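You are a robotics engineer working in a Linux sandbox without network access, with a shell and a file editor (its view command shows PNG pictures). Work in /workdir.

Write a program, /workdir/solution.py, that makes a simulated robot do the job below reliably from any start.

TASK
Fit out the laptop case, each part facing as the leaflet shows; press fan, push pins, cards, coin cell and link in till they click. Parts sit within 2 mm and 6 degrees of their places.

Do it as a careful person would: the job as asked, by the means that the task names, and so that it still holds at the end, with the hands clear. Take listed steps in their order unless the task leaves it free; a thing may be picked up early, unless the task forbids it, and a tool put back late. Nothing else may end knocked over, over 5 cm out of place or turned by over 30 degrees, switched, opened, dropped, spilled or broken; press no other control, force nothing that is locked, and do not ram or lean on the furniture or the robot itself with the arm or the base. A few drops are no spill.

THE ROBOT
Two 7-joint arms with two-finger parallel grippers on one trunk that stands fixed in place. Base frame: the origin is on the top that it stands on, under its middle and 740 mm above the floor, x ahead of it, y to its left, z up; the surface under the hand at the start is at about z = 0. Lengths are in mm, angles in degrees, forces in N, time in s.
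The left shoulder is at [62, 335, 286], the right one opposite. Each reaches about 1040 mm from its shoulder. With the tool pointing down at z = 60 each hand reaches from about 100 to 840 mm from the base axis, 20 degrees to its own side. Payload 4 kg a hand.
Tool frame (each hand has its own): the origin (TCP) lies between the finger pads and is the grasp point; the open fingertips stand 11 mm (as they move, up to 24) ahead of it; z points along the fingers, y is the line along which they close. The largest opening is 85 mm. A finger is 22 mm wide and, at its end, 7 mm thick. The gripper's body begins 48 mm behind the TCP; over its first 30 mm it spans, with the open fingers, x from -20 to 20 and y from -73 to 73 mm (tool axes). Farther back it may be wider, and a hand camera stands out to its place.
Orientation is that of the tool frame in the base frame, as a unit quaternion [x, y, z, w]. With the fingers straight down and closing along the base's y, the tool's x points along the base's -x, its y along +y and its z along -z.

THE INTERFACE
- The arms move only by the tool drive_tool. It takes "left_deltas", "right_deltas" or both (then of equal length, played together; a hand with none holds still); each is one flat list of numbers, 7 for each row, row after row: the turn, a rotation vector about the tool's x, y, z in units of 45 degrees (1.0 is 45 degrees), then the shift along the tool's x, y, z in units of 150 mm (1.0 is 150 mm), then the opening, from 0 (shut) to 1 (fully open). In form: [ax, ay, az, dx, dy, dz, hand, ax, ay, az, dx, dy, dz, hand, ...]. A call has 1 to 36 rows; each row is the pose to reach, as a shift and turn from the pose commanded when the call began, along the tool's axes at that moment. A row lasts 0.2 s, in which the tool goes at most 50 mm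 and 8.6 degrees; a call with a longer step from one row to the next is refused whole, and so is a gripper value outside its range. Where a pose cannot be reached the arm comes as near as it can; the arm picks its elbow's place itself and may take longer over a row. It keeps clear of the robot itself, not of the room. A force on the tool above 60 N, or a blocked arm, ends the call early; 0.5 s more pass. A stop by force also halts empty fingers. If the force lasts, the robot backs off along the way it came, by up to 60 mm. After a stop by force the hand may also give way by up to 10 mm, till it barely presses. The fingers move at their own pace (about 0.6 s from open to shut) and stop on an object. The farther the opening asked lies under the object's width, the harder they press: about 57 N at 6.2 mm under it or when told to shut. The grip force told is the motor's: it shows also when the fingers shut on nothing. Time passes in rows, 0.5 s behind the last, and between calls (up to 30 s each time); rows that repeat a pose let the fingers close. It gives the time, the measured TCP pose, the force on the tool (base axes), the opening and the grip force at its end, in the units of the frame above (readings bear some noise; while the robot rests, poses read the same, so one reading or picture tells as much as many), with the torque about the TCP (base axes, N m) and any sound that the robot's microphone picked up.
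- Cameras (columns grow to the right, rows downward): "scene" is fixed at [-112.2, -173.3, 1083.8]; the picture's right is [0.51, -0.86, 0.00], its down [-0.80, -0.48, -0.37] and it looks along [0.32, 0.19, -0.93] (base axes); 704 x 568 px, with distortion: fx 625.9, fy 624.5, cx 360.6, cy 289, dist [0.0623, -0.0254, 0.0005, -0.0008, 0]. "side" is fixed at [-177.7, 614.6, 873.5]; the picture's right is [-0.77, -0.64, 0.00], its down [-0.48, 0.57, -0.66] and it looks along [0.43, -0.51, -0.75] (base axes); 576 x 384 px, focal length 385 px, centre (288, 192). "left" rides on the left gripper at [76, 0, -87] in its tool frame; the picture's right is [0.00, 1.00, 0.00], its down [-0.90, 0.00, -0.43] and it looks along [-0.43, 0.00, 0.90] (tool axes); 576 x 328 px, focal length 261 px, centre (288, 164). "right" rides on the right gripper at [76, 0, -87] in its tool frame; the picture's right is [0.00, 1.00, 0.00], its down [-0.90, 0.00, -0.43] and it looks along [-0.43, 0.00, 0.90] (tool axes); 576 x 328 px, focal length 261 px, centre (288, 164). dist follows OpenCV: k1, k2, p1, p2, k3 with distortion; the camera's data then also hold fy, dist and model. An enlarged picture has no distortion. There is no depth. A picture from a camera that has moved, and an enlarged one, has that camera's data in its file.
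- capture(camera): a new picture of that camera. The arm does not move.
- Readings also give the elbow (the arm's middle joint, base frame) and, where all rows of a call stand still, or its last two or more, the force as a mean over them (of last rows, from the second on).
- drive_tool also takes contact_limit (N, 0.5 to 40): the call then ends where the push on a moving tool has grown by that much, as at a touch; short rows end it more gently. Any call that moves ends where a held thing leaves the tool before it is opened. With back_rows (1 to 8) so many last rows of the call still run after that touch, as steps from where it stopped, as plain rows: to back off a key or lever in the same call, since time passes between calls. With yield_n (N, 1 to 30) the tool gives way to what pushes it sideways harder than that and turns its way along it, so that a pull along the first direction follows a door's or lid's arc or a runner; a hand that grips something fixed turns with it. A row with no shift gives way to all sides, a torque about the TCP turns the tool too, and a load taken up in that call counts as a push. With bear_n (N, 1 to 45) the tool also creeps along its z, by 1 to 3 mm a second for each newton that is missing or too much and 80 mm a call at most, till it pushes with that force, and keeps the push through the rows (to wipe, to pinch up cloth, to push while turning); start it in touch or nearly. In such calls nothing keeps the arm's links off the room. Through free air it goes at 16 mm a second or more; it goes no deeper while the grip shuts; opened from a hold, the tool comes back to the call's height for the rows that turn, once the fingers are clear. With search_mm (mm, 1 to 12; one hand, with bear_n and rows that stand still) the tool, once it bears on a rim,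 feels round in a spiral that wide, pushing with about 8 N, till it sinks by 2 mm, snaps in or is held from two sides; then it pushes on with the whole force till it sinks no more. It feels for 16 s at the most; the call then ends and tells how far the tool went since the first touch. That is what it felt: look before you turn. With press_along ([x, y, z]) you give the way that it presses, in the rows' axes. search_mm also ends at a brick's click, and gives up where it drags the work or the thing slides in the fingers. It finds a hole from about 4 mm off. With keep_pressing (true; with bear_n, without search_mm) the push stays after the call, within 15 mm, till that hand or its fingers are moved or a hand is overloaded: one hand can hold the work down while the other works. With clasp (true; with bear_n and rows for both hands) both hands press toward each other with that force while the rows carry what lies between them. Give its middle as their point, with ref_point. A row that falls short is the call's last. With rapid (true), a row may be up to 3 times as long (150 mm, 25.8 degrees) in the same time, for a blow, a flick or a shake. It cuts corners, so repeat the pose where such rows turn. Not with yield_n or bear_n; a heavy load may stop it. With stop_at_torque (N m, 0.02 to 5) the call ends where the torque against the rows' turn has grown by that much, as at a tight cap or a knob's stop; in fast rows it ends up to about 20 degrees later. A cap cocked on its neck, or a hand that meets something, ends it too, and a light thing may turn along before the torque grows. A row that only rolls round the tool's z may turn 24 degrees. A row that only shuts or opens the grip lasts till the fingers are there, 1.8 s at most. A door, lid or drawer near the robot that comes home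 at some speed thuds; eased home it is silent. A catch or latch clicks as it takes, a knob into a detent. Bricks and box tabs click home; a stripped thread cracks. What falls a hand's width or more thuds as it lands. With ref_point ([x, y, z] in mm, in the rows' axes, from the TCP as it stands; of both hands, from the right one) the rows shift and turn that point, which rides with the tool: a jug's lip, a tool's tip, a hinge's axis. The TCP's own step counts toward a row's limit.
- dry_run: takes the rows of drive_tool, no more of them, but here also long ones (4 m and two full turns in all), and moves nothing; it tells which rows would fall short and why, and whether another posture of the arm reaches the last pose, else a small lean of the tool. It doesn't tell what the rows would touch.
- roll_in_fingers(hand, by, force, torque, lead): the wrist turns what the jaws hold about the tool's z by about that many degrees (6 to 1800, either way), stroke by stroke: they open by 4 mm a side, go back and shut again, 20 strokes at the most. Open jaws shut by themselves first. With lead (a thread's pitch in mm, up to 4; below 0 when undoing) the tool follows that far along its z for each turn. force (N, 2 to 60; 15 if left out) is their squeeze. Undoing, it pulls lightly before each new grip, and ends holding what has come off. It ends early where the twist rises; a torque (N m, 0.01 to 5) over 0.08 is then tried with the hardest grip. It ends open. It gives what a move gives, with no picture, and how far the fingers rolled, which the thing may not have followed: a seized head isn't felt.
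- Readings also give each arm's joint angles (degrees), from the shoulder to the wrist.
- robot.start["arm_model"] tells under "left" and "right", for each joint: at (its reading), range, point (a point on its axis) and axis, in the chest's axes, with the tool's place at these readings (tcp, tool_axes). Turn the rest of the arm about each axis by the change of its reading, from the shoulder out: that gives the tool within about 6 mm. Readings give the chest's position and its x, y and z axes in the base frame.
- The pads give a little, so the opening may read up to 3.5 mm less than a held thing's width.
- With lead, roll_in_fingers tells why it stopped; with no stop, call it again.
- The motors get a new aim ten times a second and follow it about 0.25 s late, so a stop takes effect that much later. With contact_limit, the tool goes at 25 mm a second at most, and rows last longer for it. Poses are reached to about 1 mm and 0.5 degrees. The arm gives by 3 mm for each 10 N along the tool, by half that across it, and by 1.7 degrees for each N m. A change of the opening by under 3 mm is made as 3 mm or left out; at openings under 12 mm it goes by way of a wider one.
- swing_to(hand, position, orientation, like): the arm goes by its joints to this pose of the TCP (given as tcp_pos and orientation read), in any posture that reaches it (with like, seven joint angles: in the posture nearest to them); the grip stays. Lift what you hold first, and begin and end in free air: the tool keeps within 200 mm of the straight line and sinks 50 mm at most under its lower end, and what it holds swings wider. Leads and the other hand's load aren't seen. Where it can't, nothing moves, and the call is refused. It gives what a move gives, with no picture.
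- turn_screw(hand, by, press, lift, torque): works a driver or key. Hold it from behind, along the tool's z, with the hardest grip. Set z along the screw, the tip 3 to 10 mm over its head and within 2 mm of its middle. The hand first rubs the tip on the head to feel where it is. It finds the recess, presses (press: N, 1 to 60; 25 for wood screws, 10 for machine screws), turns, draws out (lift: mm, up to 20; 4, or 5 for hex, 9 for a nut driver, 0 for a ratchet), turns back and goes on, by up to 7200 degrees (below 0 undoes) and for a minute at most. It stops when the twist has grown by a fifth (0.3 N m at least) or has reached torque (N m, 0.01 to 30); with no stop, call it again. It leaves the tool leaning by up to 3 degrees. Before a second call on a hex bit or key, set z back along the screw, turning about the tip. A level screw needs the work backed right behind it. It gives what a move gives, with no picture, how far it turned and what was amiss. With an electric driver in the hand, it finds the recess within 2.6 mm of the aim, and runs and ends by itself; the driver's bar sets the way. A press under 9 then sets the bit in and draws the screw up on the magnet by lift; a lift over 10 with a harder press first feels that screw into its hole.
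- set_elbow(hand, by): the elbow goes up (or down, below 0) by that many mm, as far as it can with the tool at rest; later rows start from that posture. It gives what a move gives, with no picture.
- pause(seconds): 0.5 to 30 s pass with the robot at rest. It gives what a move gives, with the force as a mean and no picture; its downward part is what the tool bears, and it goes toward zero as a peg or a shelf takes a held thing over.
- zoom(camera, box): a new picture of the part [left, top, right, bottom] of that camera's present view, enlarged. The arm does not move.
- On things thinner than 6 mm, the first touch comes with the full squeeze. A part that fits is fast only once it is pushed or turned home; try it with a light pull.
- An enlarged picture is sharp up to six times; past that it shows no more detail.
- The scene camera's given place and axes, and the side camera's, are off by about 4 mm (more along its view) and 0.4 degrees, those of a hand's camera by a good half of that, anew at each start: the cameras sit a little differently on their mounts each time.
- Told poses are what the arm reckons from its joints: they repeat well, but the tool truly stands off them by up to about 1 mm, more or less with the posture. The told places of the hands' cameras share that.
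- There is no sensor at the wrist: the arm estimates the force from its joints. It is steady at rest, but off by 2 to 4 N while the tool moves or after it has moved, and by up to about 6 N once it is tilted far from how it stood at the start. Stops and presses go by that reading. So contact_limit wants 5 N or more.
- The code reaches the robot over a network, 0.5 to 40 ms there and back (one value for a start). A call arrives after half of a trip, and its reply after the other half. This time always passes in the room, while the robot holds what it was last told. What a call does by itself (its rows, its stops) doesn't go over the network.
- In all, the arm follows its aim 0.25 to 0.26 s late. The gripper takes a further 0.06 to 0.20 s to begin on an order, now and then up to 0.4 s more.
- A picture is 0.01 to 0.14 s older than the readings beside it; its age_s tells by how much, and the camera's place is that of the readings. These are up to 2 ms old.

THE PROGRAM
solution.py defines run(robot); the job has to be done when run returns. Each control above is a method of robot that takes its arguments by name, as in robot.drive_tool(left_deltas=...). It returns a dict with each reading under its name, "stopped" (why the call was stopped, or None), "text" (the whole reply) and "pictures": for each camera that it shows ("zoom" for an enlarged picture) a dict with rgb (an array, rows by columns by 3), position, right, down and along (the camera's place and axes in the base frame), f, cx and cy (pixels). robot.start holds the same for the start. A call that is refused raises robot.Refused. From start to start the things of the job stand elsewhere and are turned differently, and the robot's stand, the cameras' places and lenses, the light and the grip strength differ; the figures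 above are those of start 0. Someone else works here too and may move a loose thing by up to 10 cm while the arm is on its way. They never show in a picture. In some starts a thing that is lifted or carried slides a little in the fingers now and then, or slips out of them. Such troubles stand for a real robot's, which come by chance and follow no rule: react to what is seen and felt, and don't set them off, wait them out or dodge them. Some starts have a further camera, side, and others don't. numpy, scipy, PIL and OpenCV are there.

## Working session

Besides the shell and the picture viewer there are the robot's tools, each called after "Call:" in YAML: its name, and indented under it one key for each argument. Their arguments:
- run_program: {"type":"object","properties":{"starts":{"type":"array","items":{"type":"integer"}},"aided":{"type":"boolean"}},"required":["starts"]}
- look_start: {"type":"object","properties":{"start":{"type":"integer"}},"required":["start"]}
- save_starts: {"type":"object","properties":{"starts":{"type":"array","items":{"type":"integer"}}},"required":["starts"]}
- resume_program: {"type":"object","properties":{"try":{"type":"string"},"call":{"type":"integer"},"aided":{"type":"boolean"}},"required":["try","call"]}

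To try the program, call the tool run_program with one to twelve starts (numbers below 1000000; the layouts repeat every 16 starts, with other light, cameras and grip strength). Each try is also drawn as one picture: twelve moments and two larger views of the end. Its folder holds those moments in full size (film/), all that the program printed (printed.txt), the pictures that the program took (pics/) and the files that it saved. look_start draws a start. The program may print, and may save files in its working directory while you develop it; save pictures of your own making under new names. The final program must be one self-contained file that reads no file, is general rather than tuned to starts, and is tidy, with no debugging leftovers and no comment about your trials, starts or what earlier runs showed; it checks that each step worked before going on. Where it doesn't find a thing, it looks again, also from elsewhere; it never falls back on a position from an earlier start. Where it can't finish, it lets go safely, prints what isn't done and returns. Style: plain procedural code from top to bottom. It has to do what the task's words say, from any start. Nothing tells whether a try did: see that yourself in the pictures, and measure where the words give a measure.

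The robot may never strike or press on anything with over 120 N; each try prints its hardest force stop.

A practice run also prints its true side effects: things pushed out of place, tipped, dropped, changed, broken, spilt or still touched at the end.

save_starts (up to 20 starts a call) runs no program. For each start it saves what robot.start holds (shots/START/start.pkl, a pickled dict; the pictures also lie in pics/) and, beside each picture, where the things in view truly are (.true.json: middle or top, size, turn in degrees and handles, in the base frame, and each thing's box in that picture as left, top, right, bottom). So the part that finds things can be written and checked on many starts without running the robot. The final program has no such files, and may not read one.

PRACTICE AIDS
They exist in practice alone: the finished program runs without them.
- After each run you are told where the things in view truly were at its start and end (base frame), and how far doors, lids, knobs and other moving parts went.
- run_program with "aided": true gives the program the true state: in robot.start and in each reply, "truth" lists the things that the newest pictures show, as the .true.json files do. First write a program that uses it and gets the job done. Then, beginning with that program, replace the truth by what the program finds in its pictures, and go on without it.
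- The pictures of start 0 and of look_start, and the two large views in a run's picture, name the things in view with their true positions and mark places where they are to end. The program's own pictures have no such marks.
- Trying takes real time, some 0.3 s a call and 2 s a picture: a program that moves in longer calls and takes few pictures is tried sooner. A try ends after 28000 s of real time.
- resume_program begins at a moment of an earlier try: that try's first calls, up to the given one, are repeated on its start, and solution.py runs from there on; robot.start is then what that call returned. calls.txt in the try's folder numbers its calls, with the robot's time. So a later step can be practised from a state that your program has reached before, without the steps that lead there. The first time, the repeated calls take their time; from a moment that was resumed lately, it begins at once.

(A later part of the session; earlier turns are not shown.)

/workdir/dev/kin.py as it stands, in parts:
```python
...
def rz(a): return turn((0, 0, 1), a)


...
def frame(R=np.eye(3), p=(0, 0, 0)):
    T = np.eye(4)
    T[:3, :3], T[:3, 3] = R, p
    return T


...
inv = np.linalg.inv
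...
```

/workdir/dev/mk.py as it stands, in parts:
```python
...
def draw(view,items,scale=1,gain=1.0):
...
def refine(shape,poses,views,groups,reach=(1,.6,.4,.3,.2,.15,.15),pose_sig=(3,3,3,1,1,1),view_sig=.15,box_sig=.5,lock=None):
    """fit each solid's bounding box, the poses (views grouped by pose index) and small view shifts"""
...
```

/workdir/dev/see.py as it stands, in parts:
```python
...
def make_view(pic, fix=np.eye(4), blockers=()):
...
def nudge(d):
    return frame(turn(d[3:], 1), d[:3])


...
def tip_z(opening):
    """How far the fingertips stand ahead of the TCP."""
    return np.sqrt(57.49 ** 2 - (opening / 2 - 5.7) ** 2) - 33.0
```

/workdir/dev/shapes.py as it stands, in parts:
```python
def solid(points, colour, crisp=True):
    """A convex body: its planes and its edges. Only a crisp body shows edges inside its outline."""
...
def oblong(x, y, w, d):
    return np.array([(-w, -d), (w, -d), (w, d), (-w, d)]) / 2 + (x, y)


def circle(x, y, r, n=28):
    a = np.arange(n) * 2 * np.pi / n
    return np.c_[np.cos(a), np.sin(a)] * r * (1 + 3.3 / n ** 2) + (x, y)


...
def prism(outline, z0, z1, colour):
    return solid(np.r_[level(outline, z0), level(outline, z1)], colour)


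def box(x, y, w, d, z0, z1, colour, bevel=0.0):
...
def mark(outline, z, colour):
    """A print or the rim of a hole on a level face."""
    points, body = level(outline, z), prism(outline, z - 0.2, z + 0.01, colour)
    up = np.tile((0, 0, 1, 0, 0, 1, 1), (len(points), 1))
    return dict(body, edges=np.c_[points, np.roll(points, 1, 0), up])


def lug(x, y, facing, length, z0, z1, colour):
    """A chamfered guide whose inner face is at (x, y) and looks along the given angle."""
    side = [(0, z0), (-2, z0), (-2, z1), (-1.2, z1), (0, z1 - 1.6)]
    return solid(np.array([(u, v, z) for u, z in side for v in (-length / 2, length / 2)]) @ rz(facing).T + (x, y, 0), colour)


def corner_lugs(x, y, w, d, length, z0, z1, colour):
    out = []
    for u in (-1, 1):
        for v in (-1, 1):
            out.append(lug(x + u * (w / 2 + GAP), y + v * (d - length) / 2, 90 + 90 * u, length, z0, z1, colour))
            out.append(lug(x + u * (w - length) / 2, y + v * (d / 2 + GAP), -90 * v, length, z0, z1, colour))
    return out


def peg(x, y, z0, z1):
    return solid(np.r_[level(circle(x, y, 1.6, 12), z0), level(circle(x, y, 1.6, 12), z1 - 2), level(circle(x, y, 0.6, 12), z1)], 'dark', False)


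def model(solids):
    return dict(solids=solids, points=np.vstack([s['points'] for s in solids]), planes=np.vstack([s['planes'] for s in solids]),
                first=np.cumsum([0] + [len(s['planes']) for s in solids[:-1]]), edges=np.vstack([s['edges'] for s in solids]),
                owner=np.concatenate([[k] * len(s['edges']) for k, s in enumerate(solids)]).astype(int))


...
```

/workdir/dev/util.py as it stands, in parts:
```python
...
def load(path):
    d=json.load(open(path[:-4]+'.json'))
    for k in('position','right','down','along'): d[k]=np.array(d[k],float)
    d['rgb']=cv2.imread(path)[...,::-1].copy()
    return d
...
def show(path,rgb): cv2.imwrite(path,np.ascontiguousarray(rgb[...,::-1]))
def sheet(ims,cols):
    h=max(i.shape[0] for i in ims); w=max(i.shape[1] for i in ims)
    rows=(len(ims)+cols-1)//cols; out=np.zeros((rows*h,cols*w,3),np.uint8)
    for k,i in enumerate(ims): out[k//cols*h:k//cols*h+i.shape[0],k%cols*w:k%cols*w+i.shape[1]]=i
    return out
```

```bash
cd /workdir; cat > /tmp/ed.py <<'E'
s=open('dev/shapes.py').read()
a=s.index("def corner_lugs"); b=s.index("def peg")
s=s[:a]+'''def corner_lugs(x, y, w, d, play, inset, length, z0, z1, colour):
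    out = []
    for u in (-1, 1):
        for v in (-1, 1):
            out.append(lug(x + u * (w / 2 + play), y + v * (d / 2 - inset), 90 + 90 * u, length, z0, z1, colour))
            out.append(lug(x + u * (w / 2 - inset), y + v * (d / 2 + play), -90 * v, length, z0, z1, colour))
    return out


'''+s[b:]
open('dev/shapes.py','w').write(s)
E
python3 /tmp/ed.py
cat > dev/models.py <<'E'
FLOOR, BOARD = 11.0, 13.5


def case_solids():
    s = [box(0, 36, 176, 126, FLOOR, BOARD, 'dark')]
    for y in (75, 29):
        s += [box(18, y, 65.8, 27.8, BOARD, 15.3, 'dark'), box(18, y + 17.25, 55.7, 3.5, BOARD, 15.8, 'white')]
        s += corner_lugs(18, y, 68, 30, 0.25, 3, 5.1, BOARD, 18.1, 'white')
    s += [box(8, -11, 77.8, 19.8, BOARD, 15.3, 'dark'), box(50.45, -11, 4, 10, BOARD, 15.8, 'white')]
    s += corner_lugs(8, -11, 80, 22, 0.25, 3, 5.1, BOARD, 18.1, 'white')
    s += [prism(circle(-62, -5, 9.5), BOARD, 15.5, 'white')]
    s += [lug(-62 + 7.25 * u, -5 + 7.25 * v, np.degrees(np.arctan2(-v, -u)), 5, BOARD, 17.8, 'white') for u in (-1, 1) for v in (-1, 1)]
    s += [box(-58, 61, 23.9, 23.9, BOARD, 16.85, 'green'), mark(oblong(-58, 61, 12.1, 10.1), 16.95, 'metal')]
    for v in (-1, 1):
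        s += [prism(circle(-58, 61 + 23 * v, 5.05), BOARD, 17, 'gold'), mark(circle(-58, 61 + 23 * v, 2.3), 17, 'dark')]
        s += [lug(-58, 61 + 30.35 * v, -90 * v, 10.1, BOARD, 20.05, 'white')]
        s += [lug(-58 + 16.35 * u, 61 + 25 * v, 90 + 90 * u, 6.1, BOARD, 20.05, 'white') for u in (-1, 1)]
    s += [box(81.5, 9, 12, 12, 14.7, 16.5, 'white'), lug(73.7, 9, 0, 8.1, 14.7, 19.3, 'white')]
    s += [lug(79.5, 9 + 7.3 * v, -90 * v, 6.1, 14.7, 19.3, 'white') for v in (-1, 1)]
    s += [box(125, y, 39.7, d, FLOOR, 12.7, 'grey') for y, d in ((65, 7.7), (25, 19.6), (-7, 7.7))]
    s += [peg(110, y, FLOOR, 19.1) for y in (65, -7)]
    s += corner_lugs(-124.05, 19, 52, 52, 0.4, 4.5, 8, FLOOR, 16, 'grey')
    s += [lug(-140.05, 61 + 8.5 * v, -90 * v, 8, FLOOR, 16, 'grey') for v in (-1, 1)]
    s += corner_lugs(0, -65, 84, 40, 0.35, 3.5, 6, FLOOR, 13.45, 'grey')
    for u in (-1, 1):
        s += [peg(u * x, y, FLOOR, 18.7) for x, y in ((135, 88.5), (109, 88.5), (134, -37), (134, -93))]
        s += [box(72 * u, -65, 11.7, 39.7, FLOOR, 14.3, 'grey'), lug(98.5 * u, -81, 90 + 90 * u, 14, FLOOR, 19, 'grey')]
        s += [lug(84 * u, -65 + 27.5 * v, -90 * v, 14, FLOOR, 19, 'grey') for v in (-1, 1)]
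        s += [box(158 * u, 0, 4, 210, FLOOR - 1, 20, 'dark', 0.6), box(0, 106 * u, 320, 4, FLOOR - 1, 20, 'dark', 0.6)]
        for v in (-1, 1):
            s += [box(165.3 * u, 95 * v, 6.55, 26.1, 8, 15.05, 'white'), box(146.5 * u, 113.8 * v, 26.1, 6.55, 8, 15.05, 'white')]
    return s + [box(0, 0, 348, 240, 0, 8, 'orange')]


CASE = model(case_solids())


def finger_pads(opening):
    """The visible plates of both fingers, in the tool's frame."""
    a = np.radians([0, 30, 60, 90])
    corner = np.c_[6 + 5 * np.cos(a), -5 + 5 * np.sin(a)]
    outline = np.r_[corner, corner * (-1, 1), [(11, -37.5), (-11, -37.5)]] + (0, tip_z(opening))
    layers = [(s * (opening / 2 + np.array(u))) for s in (-1, 1) for u in ((-0.8, 0.9), (0.9, 5.8))]
    return model([solid([(x, y, z) for x, z in outline for y in ys], 'dark') for ys in layers])
E
cat > /tmp/c.py <<'E'
import sys; sys.path.insert(0,'/workdir/dev')
from mk import *
L=pickle.load(open('dev/case_ba.pkl','rb'))
for l in L: l['pic']['cx']+=.5; l['pic']['cy']+=.5
V=[make_view(l['pic']) for l in L]
fix=nudge(np.array([-2.265,0.637,2.946,-0.291,-0.039,0.074]))
L2=pickle.load(open('runs/007_start0/log.pkl','rb'))
V2=[make_view(l['pic'],fix) for l in L2 if l['tag'][0] in('side','wide')]
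T=frame(rz(-90),(234.76,50.06,0.25))
P=refine(CASE,[T]*(1+len(V2)//2),V+V2,[0]*len(V)+[1+i//2 for i in range(len(V2))],reach=(.6,.4,.3,.2,.15,.15),pose_sig=(.3,.3,.3,.03,.03,.03),view_sig=.03,box_sig=.7)
print(np.array([gap(T,p) for p in P[:1]]))
F=[l for l in L2 if l['tag'][0][:6]=='finger']
V=[make_view(l['pic'],fix) for l in F]; M=finger_pads(F[0]['open'])
print(F[0]['open'],gap(F[0]['tool'],make_view(F[0]['pic'])['T']))
T,sh=fit(M,F[0]['tool'],V,[1,1,1,.05,.05,.05],1); print(gap(F[0]['tool'],T),sh)
P=refine(M,[T],V,[0]*3,pose_sig=[.01]*6,view_sig=.01)
show('/tmp/a.png',sheet([draw(v,[(M,T)],1,1.8) for v in V],3))
E
python3 /tmp/c.py | sed -E 's/ +/ /g' | sed -n '1,2p;84,89p;98,200p'
```

```text
 0 dark c -0.05 36.03 size 175.99 126.05 z 11.13 13.26 was 0.0 36.0 | 176.0 126.0 | 11.0 13.5
 1 dark c 18.00 74.93 size 65.81 27.73 z 13.44 15.21 was 18.0 75.0 | 65.8 27.8 | 13.5 15.3
83 dark c -157.90 -0.18 size 3.77 210.03 z 10.67 20.09 was -158.0 0.0 | 4.0 210.0 | 10.0 20.0
84 dark c 0.00 -106.43 size 319.78 3.11 z 7.04 19.64 was 0.0 -106.0 | 320.0 4.0 | 10.0 20.0
85 white c -165.38 -94.94 size 6.59 26.38 z 8.14? 15.01 was -165.3 -95.0 | 6.6 26.1 | 8.0 15.1
86 white c -146.60 -114.01 size 26.30 7.18 z 8.15 14.97 was -146.5 -113.8 | 26.1 6.6 | 8.0 15.1
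87 white c -165.35 95.01 size 6.56 26.15 z 7.96 15.08 was -165.3 95.0 | 6.6 26.1 | 8.0 15.1
88 white c -146.53 113.88 size 26.14 6.56 z 7.95 15.02 was -146.5 113.8 | 26.1 6.6 | 8.0 15.1
97 dark c 157.93 0.02 size 3.87 210.04 z 10.44 19.64 was 158.0 0.0 | 4.0 210.0 | 10.0 20.0
98 dark c -0.02 106.48 size 319.52 3.91 z 10.51 19.76 was 0.0 106.0 | 320.0 4.0 | 10.0 20.0
99 white c 165.26 -94.83 size 6.58 26.48 z 8.23? 15.12 was 165.3 -95.0 | 6.6 26.1 | 8.0 15.1
100 white c 146.45 -113.14 size 26.22 5.79 z 8.23? 15.01 was 146.5 -113.8 | 26.1 6.6 | 8.0 15.1
101 white c 165.28 94.96 size 6.56 26.17 z 8.10? 15.03 was 165.3 95.0 | 6.6 26.1 | 8.0 15.1
102 white c 146.47 113.80 size 26.18 6.56 z 8.39? 15.05 was 146.5 113.8 | 26.1 6.6 | 8.0 15.1
103 orange c -0.02 0.22 size 347.72 240.42 z 0.98? 7.49 was 0.0 0.0 | 348.0 240.0 | 0.0 8.0
[[-0.01 0.03 0.04 -0.02 0.01 -0.05]]
85.1 [ 76.37 -0.37 -87.15 -20.05 -20.04 88.39]
[ 1.75 -0.51 -1.1 -0.02 -0.01 0.03] [0.6572338938713074, 0.6140593886375427, 0.7469140887260437]
 0 dark c -0.05 -42.80 size 21.65 1.53 z -26.15? 10.78? was 0.0 -42.6 | 22.0 1.7 | -26.4 11.1
 1 dark c -0.05 -46.07 size 21.64 5.00 z -26.16? 10.81? was 0.0 -45.9 | 22.0 4.9 | -26.4 11.1
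 2 dark c -0.07 42.81 size 21.69 1.52 z -26.19? 10.75? was 0.0 42.6 | 22.0 1.7 | -26.4 11.1
 3 dark c -0.10 46.06 size 21.78 4.99 z -26.19? 10.72? was 0.0 45.9 | 22.0 4.9 | -26.4 11.1
```

View /tmp/a.png

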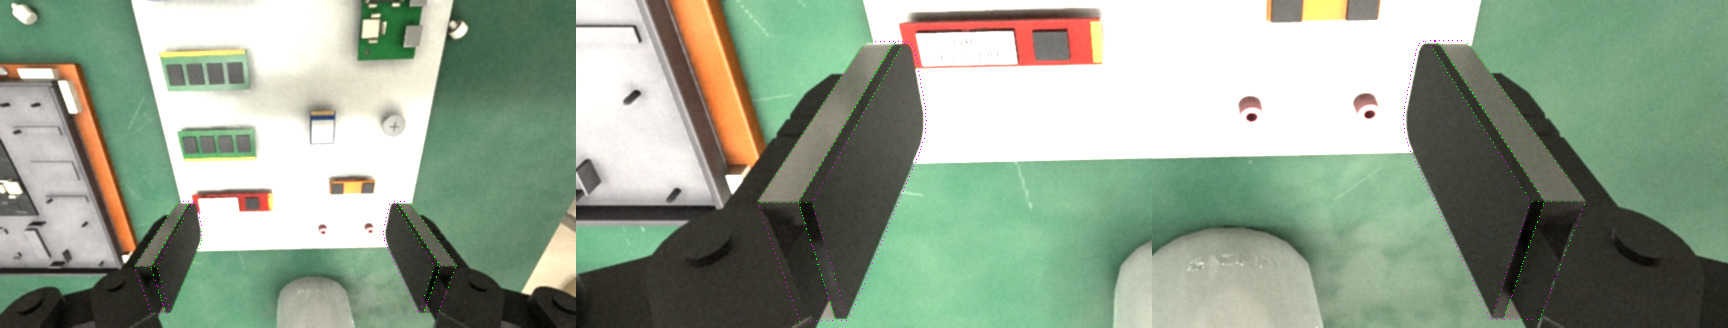

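```bash
cd /workdir; python3 - <<'E'
s=open('dev/models.py').read()
a=s.index("def finger_pads")
s=s[:a]+'''def finger_pads(opening, U=(0, 1.55, 6.6), R=6, L=37.5, W=11):
    """The visible plates of both fingers, in the tool's frame."""
    a = np.radians([0, 22, 45, 68, 90])
    corner = np.c_[W - R + R * np.cos(a), R * np.sin(a) - R]
    outline = np.r_[corner, corner * (-1, 1), [(W, -L), (-W, -L)]] + (0, tip_z(opening))
    layers = [(s * (opening / 2 + np.array(u))) for s in (-1, 1) for u in (U[:2], U[1:])]
    return model([solid([(x, y, z) for x, z in outline for y in ys], 'dark') for ys in layers])
'''
open('dev/models.py','w').write(s)
E
cat > /tmp/c.py <<'E'
import sys; sys.path.insert(0,'/workdir/dev')
from mk import *
fix=nudge(np.array([-2.265,0.637,2.946,-0.291,-0.039,0.074]))
for run,fx in (('007_start0',fix),('006_start1',np.eye(4)),('006_start5',np.eye(4))):
    L=pickle.load(open(f'runs/{run}/log.pkl','rb')); T0=np.eye(4)
    for g in (1,.8,.5,.3,.15):
        F=[l for l in L if l['tag'][0][:6]=='finger' and l['tag'][1]==g]
        if not F: continue
        V=[make_view(l['pic'],fx) for l in F]; M=finger_pads(F[0]['open']); tl=F[0]['tool']
        T=tl@T0
        if g==1: T,sh=fit(M,T,V[:1],[3,3,3,.05,.05,.05],3)
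        T,sh=fit(M,T,V,[3,3,3,.2,.2,.2],1); T0=inv(tl)@T; print(run,F[0]['open'],gap(tl,T),np.array(sh))
        if g in(1,.5): refine(M,[T],V,[0]*3,pose_sig=[.01]*6,view_sig=.01)
        if g==.5: show(f'/tmp/a{run[-1]}.png',sheet([draw(v,[(M,T)],1,1.8) for v in V],3))
E
python3 /tmp/c.py | sed -E 's/ +/ /g; s/was.*//' 
```

```text
007_start0 85.1 [ 0.79 -0.47 -0.19 -0.03 -0.01 0.04] [0.81 0.79 0.89]
 0 dark c -0.01 -43.34 size 21.95 1.55 z -26.34? 11.10? 
 1 dark c 0.18 -46.52 size 21.89 5.05 z -26.53? 11.61? 
 2 dark c -0.01 43.34 size 21.97 1.54 z -26.37? 11.11? 
 3 dark c 0.16 46.50 size 21.98 5.04 z -26.51? 11.58? 
006_start1 85.2 [ 2.58 -0.74 -4.98 -0.03 0.05 0.4 ] [0.68 0.91 0.96]
 0 dark c 0.03 -43.37 size 22.01 1.55 z -26.21? 11.01? 
 1 dark c 0.07 -46.55 size 22.15 4.95 z -26.31? 11.24? 
 2 dark c -0.03 43.42 size 21.84 1.58 z -25.51? 10.47? 
 3 dark c -0.05 46.76 size 21.86 5.08 z -26.99? 11.28? 
006_start1 68.4 [ 2.34 -0.94 -6.05 0.17 0.06 0. ] [0.88 0.94 0.97]
006_start1 42.4 [ 2.35 -0.93 -6.12 0.16 0.16 -0.03] [0.86 0.93 0.96]
 0 dark c 0.01 -21.98 size 21.96 1.58 z -15.14? 22.39? 
 1 dark c 0.16 -25.17 size 22.16 5.00 z -15.39? 22.79? 
 2 dark c 0.05 21.96 size 22.00 1.56 z -15.21? 22.48? 
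 3 dark c 0.17 25.15 size 22.30 5.00 z -15.48? 22.84? 
006_start1 25.2 [ 2.82 -0.93 -6.57 0.16 0.37 0.01] [0.85 0.95 0.97]
006_start1 12.3 [ 2.71 -0.93 -6.24 0.16 0.64 -0.01] [0.84 0.95 0.95]
006_start5 85.1 [ 0.24 -1.37 -1.39 0.21 0.03 0.1 ] [0.75 0.87 0.87]
 0 dark c -0.00 -43.31 size 22.64 1.17 z -26.47? 11.13? 
 1 dark c 0.04 -46.51 size 22.20 5.00 z -26.46? 11.33? 
 2 dark c -0.04 43.35 size 22.03 1.55 z -26.50? 11.12? 
 3 dark c 0.10 46.49 size 22.18 5.03 z -26.69? 11.59? 
006_start5 68.0 [ 0.27 -1.42 -1.76 0.25 0.09 0.01] [0.8 0.86 0.91]
006_start5 41.9 [ 0.57 -1.43 -1.93 0.25 0.25 0.03] [0.86 0.91 0.94]
 0 dark c -0.00 -21.75 size 21.90 1.53 z -15.04? 22.40? 
 1 dark c 0.08 -24.98 size 21.85 4.97 z -15.09? 22.60? 
 2 dark c -0.00 21.75 size 21.88 1.53 z -15.02? 22.40? 
 3 dark c 0.08 24.96 size 21.97 4.98 z -15.14? 22.62? 
006_start5 25.3 [ 0.01 -1.46 -1.12 0.26 0.55 0.03] [0.83 0.93 0.9 ]
006_start5 13.1 [ 0.71 -1.45 -2. 0.25 0.22 0.04] [0.81 0.88 0.9 ]
```

View /tmp/a1.png

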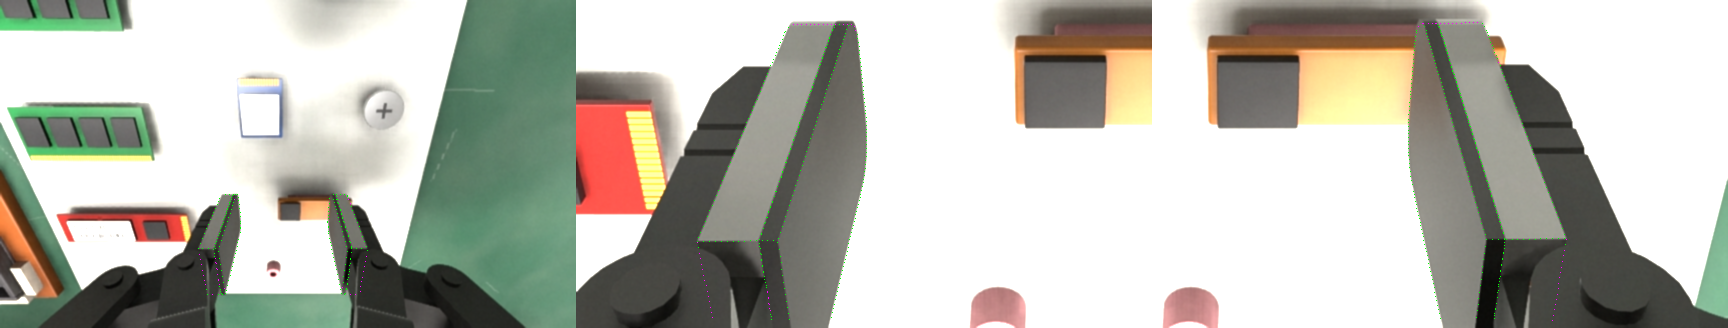

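```bash
cd /workdir; ls; ls dev runs; wc -l dev/*.py; cat dev/kin.py
```

```text
dev
pics
runs
shots
solution.py
start0
dev:
ba.py
base.py
case_ba.pkl
e1.py
e2.py
e3.py
e4.py
e5.py
kin.py
mk.py
models.py
see.py
shapes.py
util.py

runs:
002_start0
003_start0
005_start0
006_start0
006_start1
006_start5
007_start0
   61 dev/ba.py
   33 dev/base.py
   16 dev/e1.py
   17 dev/e2.py
   22 dev/e3.py
   56 dev/e4.py
   26 dev/e5.py
  167 dev/kin.py
   47 dev/mk.py
   44 dev/models.py
  116 dev/see.py
   87 dev/shapes.py
   25 dev/util.py
  717 total
import numpy as np, cv2, pickle
from scipy.spatial.transform import Rotation as Rot

S = {}
DOWN = np.diag([-1.0, 1.0, -1.0])
CAMERA_AT = np.array([76.0, 0.0, -87.0])


def turn(axis, degrees):
    return cv2.Rodrigues(np.asarray(axis, float) * np.radians(degrees))[0]


def rx(a): return turn((1, 0, 0), a)
def ry(a): return turn((0, 1, 0), a)
def rz(a): return turn((0, 0, 1), a)


def rotvec(R):
    return Rot.from_matrix(R).as_rotvec(degrees=True)


def frame(R=np.eye(3), p=(0, 0, 0)):
    T = np.eye(4)
    T[:3, :3], T[:3, 3] = R, p
    return T


def shift(x, y, z):
    return frame(p=(x, y, z))


inv = np.linalg.inv


def apply(T, P):
    return np.asarray(P, float) @ T[:3, :3].T + T[:3, 3]


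def init(robot):
    S.update(robot=robot, now=robot.start, grip={'left': 1.0, 'right': 1.0}, arm=robot.start['arm_model'],
             chest=np.array(robot.start['chest position'], float))


def tool(hand):
    now = S['now']
    return frame(Rot.from_quat(now[hand + '_orientation']).as_matrix(), now[hand + '_tcp_pos'])


def joints(hand):
    return np.array(S['now'][hand + '_joint angles'], float)


def forward(hand, q):
    arm = S['arm'][hand]
    T, points, axes = shift(*S['chest']), [], []
    for at, point, axis, angle in zip(arm['at'], arm['point'], arm['axis'], q):
        points.append(apply(T, point))
        axes.append(T[:3, :3] @ axis)
        R = turn(np.array(axis) / np.linalg.norm(axis), angle - at)
        T = T @ frame(R, point - R @ point)
    return T @ frame(np.array(arm['tool_axes']).T, arm['tcp']), np.array(points), np.array(axes)


def solve(hand, T, q, free=(0, 1, 3, 4, 5, 6)):
    q, free = np.array(q, float), list(free)
    for _ in range(40):
        at, points, axes = forward(hand, q)
        miss = np.r_[(T[:3, 3] - at[:3, 3]) / 300, cv2.Rodrigues(T[:3, :3] @ at[:3, :3].T)[0].ravel()]
        if np.abs(miss).max() < 2e-3:
            return q
        J = np.c_[np.cross(axes, at[:3, 3] - points) / 300, axes].T[:, free]
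        step = J.T @ np.linalg.solve(J @ J.T + 1e-3 * np.eye(6), miss)
        q[free] += np.degrees(step * min(1, 0.5 / np.abs(step).max()))
    return None


def posture(hand, T, swivel=0.0):
    side = 1 if hand == 'left' else -1
    wrist = apply(T, (0, 0, -310))
    azimuth = np.degrees(np.arctan2(wrist[1] - 330 * side, wrist[0] - 60))
    yaw = np.degrees(np.arctan2(-T[0, 1], T[1, 1]))
    q = solve(hand, T, [-side * azimuth, 30, swivel, 100, 0, 50, (side * (azimuth - yaw)) % 360 - 180])
    if q is None:
        return None
    q = (q + 180) % 360 - 180
    if abs(q[4]) > 90:
        q[4:] = (np.array([q[4] + 180, -q[5], q[6] + 180]) + 180) % 360 - 180
    return q


def slack(hand, q):
    limits = np.array(S['arm'][hand]['range'])
    return -1e3 if q is None else min((q - limits[:, 0]).min(), (limits[:, 1] - q).min())


def between(A, B, way=0, step=40.0, angle=7.5):
    """Poses from A to B: a straight line, a lean, and a roll about the tool's z (way adds whole turns)."""
    D = A[:3, :3].T @ B[:3, :3]
    roll = np.degrees(np.arctan2(D[1, 0] - D[0, 1], D[0, 0] + D[1, 1]))
    lean = rotvec(D @ rz(-roll))
    roll += 360 * way
    n = max(1, int(np.ceil(max(np.linalg.norm(B[:3, 3] - A[:3, 3]) / step, np.hypot(roll, np.linalg.norm(lean)) / angle))))
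    return [frame(A[:3, :3] @ turn(lean, t) @ rz(roll * t), A[:3, 3] + t * (B[:3, 3] - A[:3, 3])) for t in np.arange(1, n + 1) / n]


def route(hand, T):
    best = None
    for way in (0, -1, 1):
        poses, q, least = between(tool(hand), T, way), joints(hand), 1e3
        for pose in poses:
            q = solve(hand, pose, q)
            least = min(least, slack(hand, q))
            if q is None:
                break
        if least > 0:
            return poses
        if best is None or least > best[0]:
            best = least, poses
    return best[1]


def play(hand, poses, grip=None, **options):
    if grip is not None:
        S['grip'][hand] = grip
    for k in range(0, len(poses), 36):
        back, rows = inv(tool(hand)), []
        for pose in poses[k:k + 36]:
            D = back @ pose
            rows += [*(rotvec(D[:3, :3]) / 45), *(D[:3, 3] / 150), S['grip'][hand]]
        S['now'] = S['robot'].drive_tool(**{hand + '_deltas': [float(v) for v in rows]}, **options)
        if S['now']['stopped']:
            break
    return S['now']


def move(hand, T, grip=None, **options):
    return play(hand, route(hand, T), grip, **options)


def swing(hand, T, swivel=0.0):
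    q = posture(hand, T, swivel)
    S['now'] = S['robot'].swing_to(hand=hand, position=T[:3, 3].tolist(), orientation=Rot.from_matrix(T[:3, :3]).as_quat().tolist(), like=q.tolist())
    return S['now']


def down(p, yaw=180, tilt=0):
    return frame(rz(yaw) @ ry(tilt) @ DOWN, p)
def zoom(cam,box):
    return S['robot'].zoom(camera=cam,box=[float(b) for b in box])['pictures']['zoom']
def cap(cam):
    return S['robot'].capture(camera=cam)['pictures'][cam]
def proj(pic,P):
    d=np.asarray(P,float)-pic['position']
    z=d@pic['along']
    return np.stack([pic['cx']+pic['f']*(d@pic['right'])/z,pic['cy']+pic['f']*(d@pic['down'])/z],-1)
def aimpose(P,dist,yaw,tilt=0,off=0):
    R=rz(yaw)@ry(tilt)@DOWN
    a=np.radians(25.46-off)
    d=R@np.array([-np.sin(a),0,np.cos(a)])
    return frame(R,np.array(P)-d*dist-R@CAMERA_AT)
def zat(h,P,k):
    c=apply(inv(tool(h)),P)-CAMERA_AT
    a=np.radians(25.46); z=c@[-np.sin(a),0,np.cos(a)]
    u,v=288+261.4*c[1]/z,164+261.4*(c@[-np.cos(a),0,-np.sin(a)])/z
    w,hh=288/k,164/k
    u=np.clip(u,w,576-w); v=np.clip(v,hh,328-hh)
    return zoom(h,[u-w,v-hh,u+w,v+hh])
```

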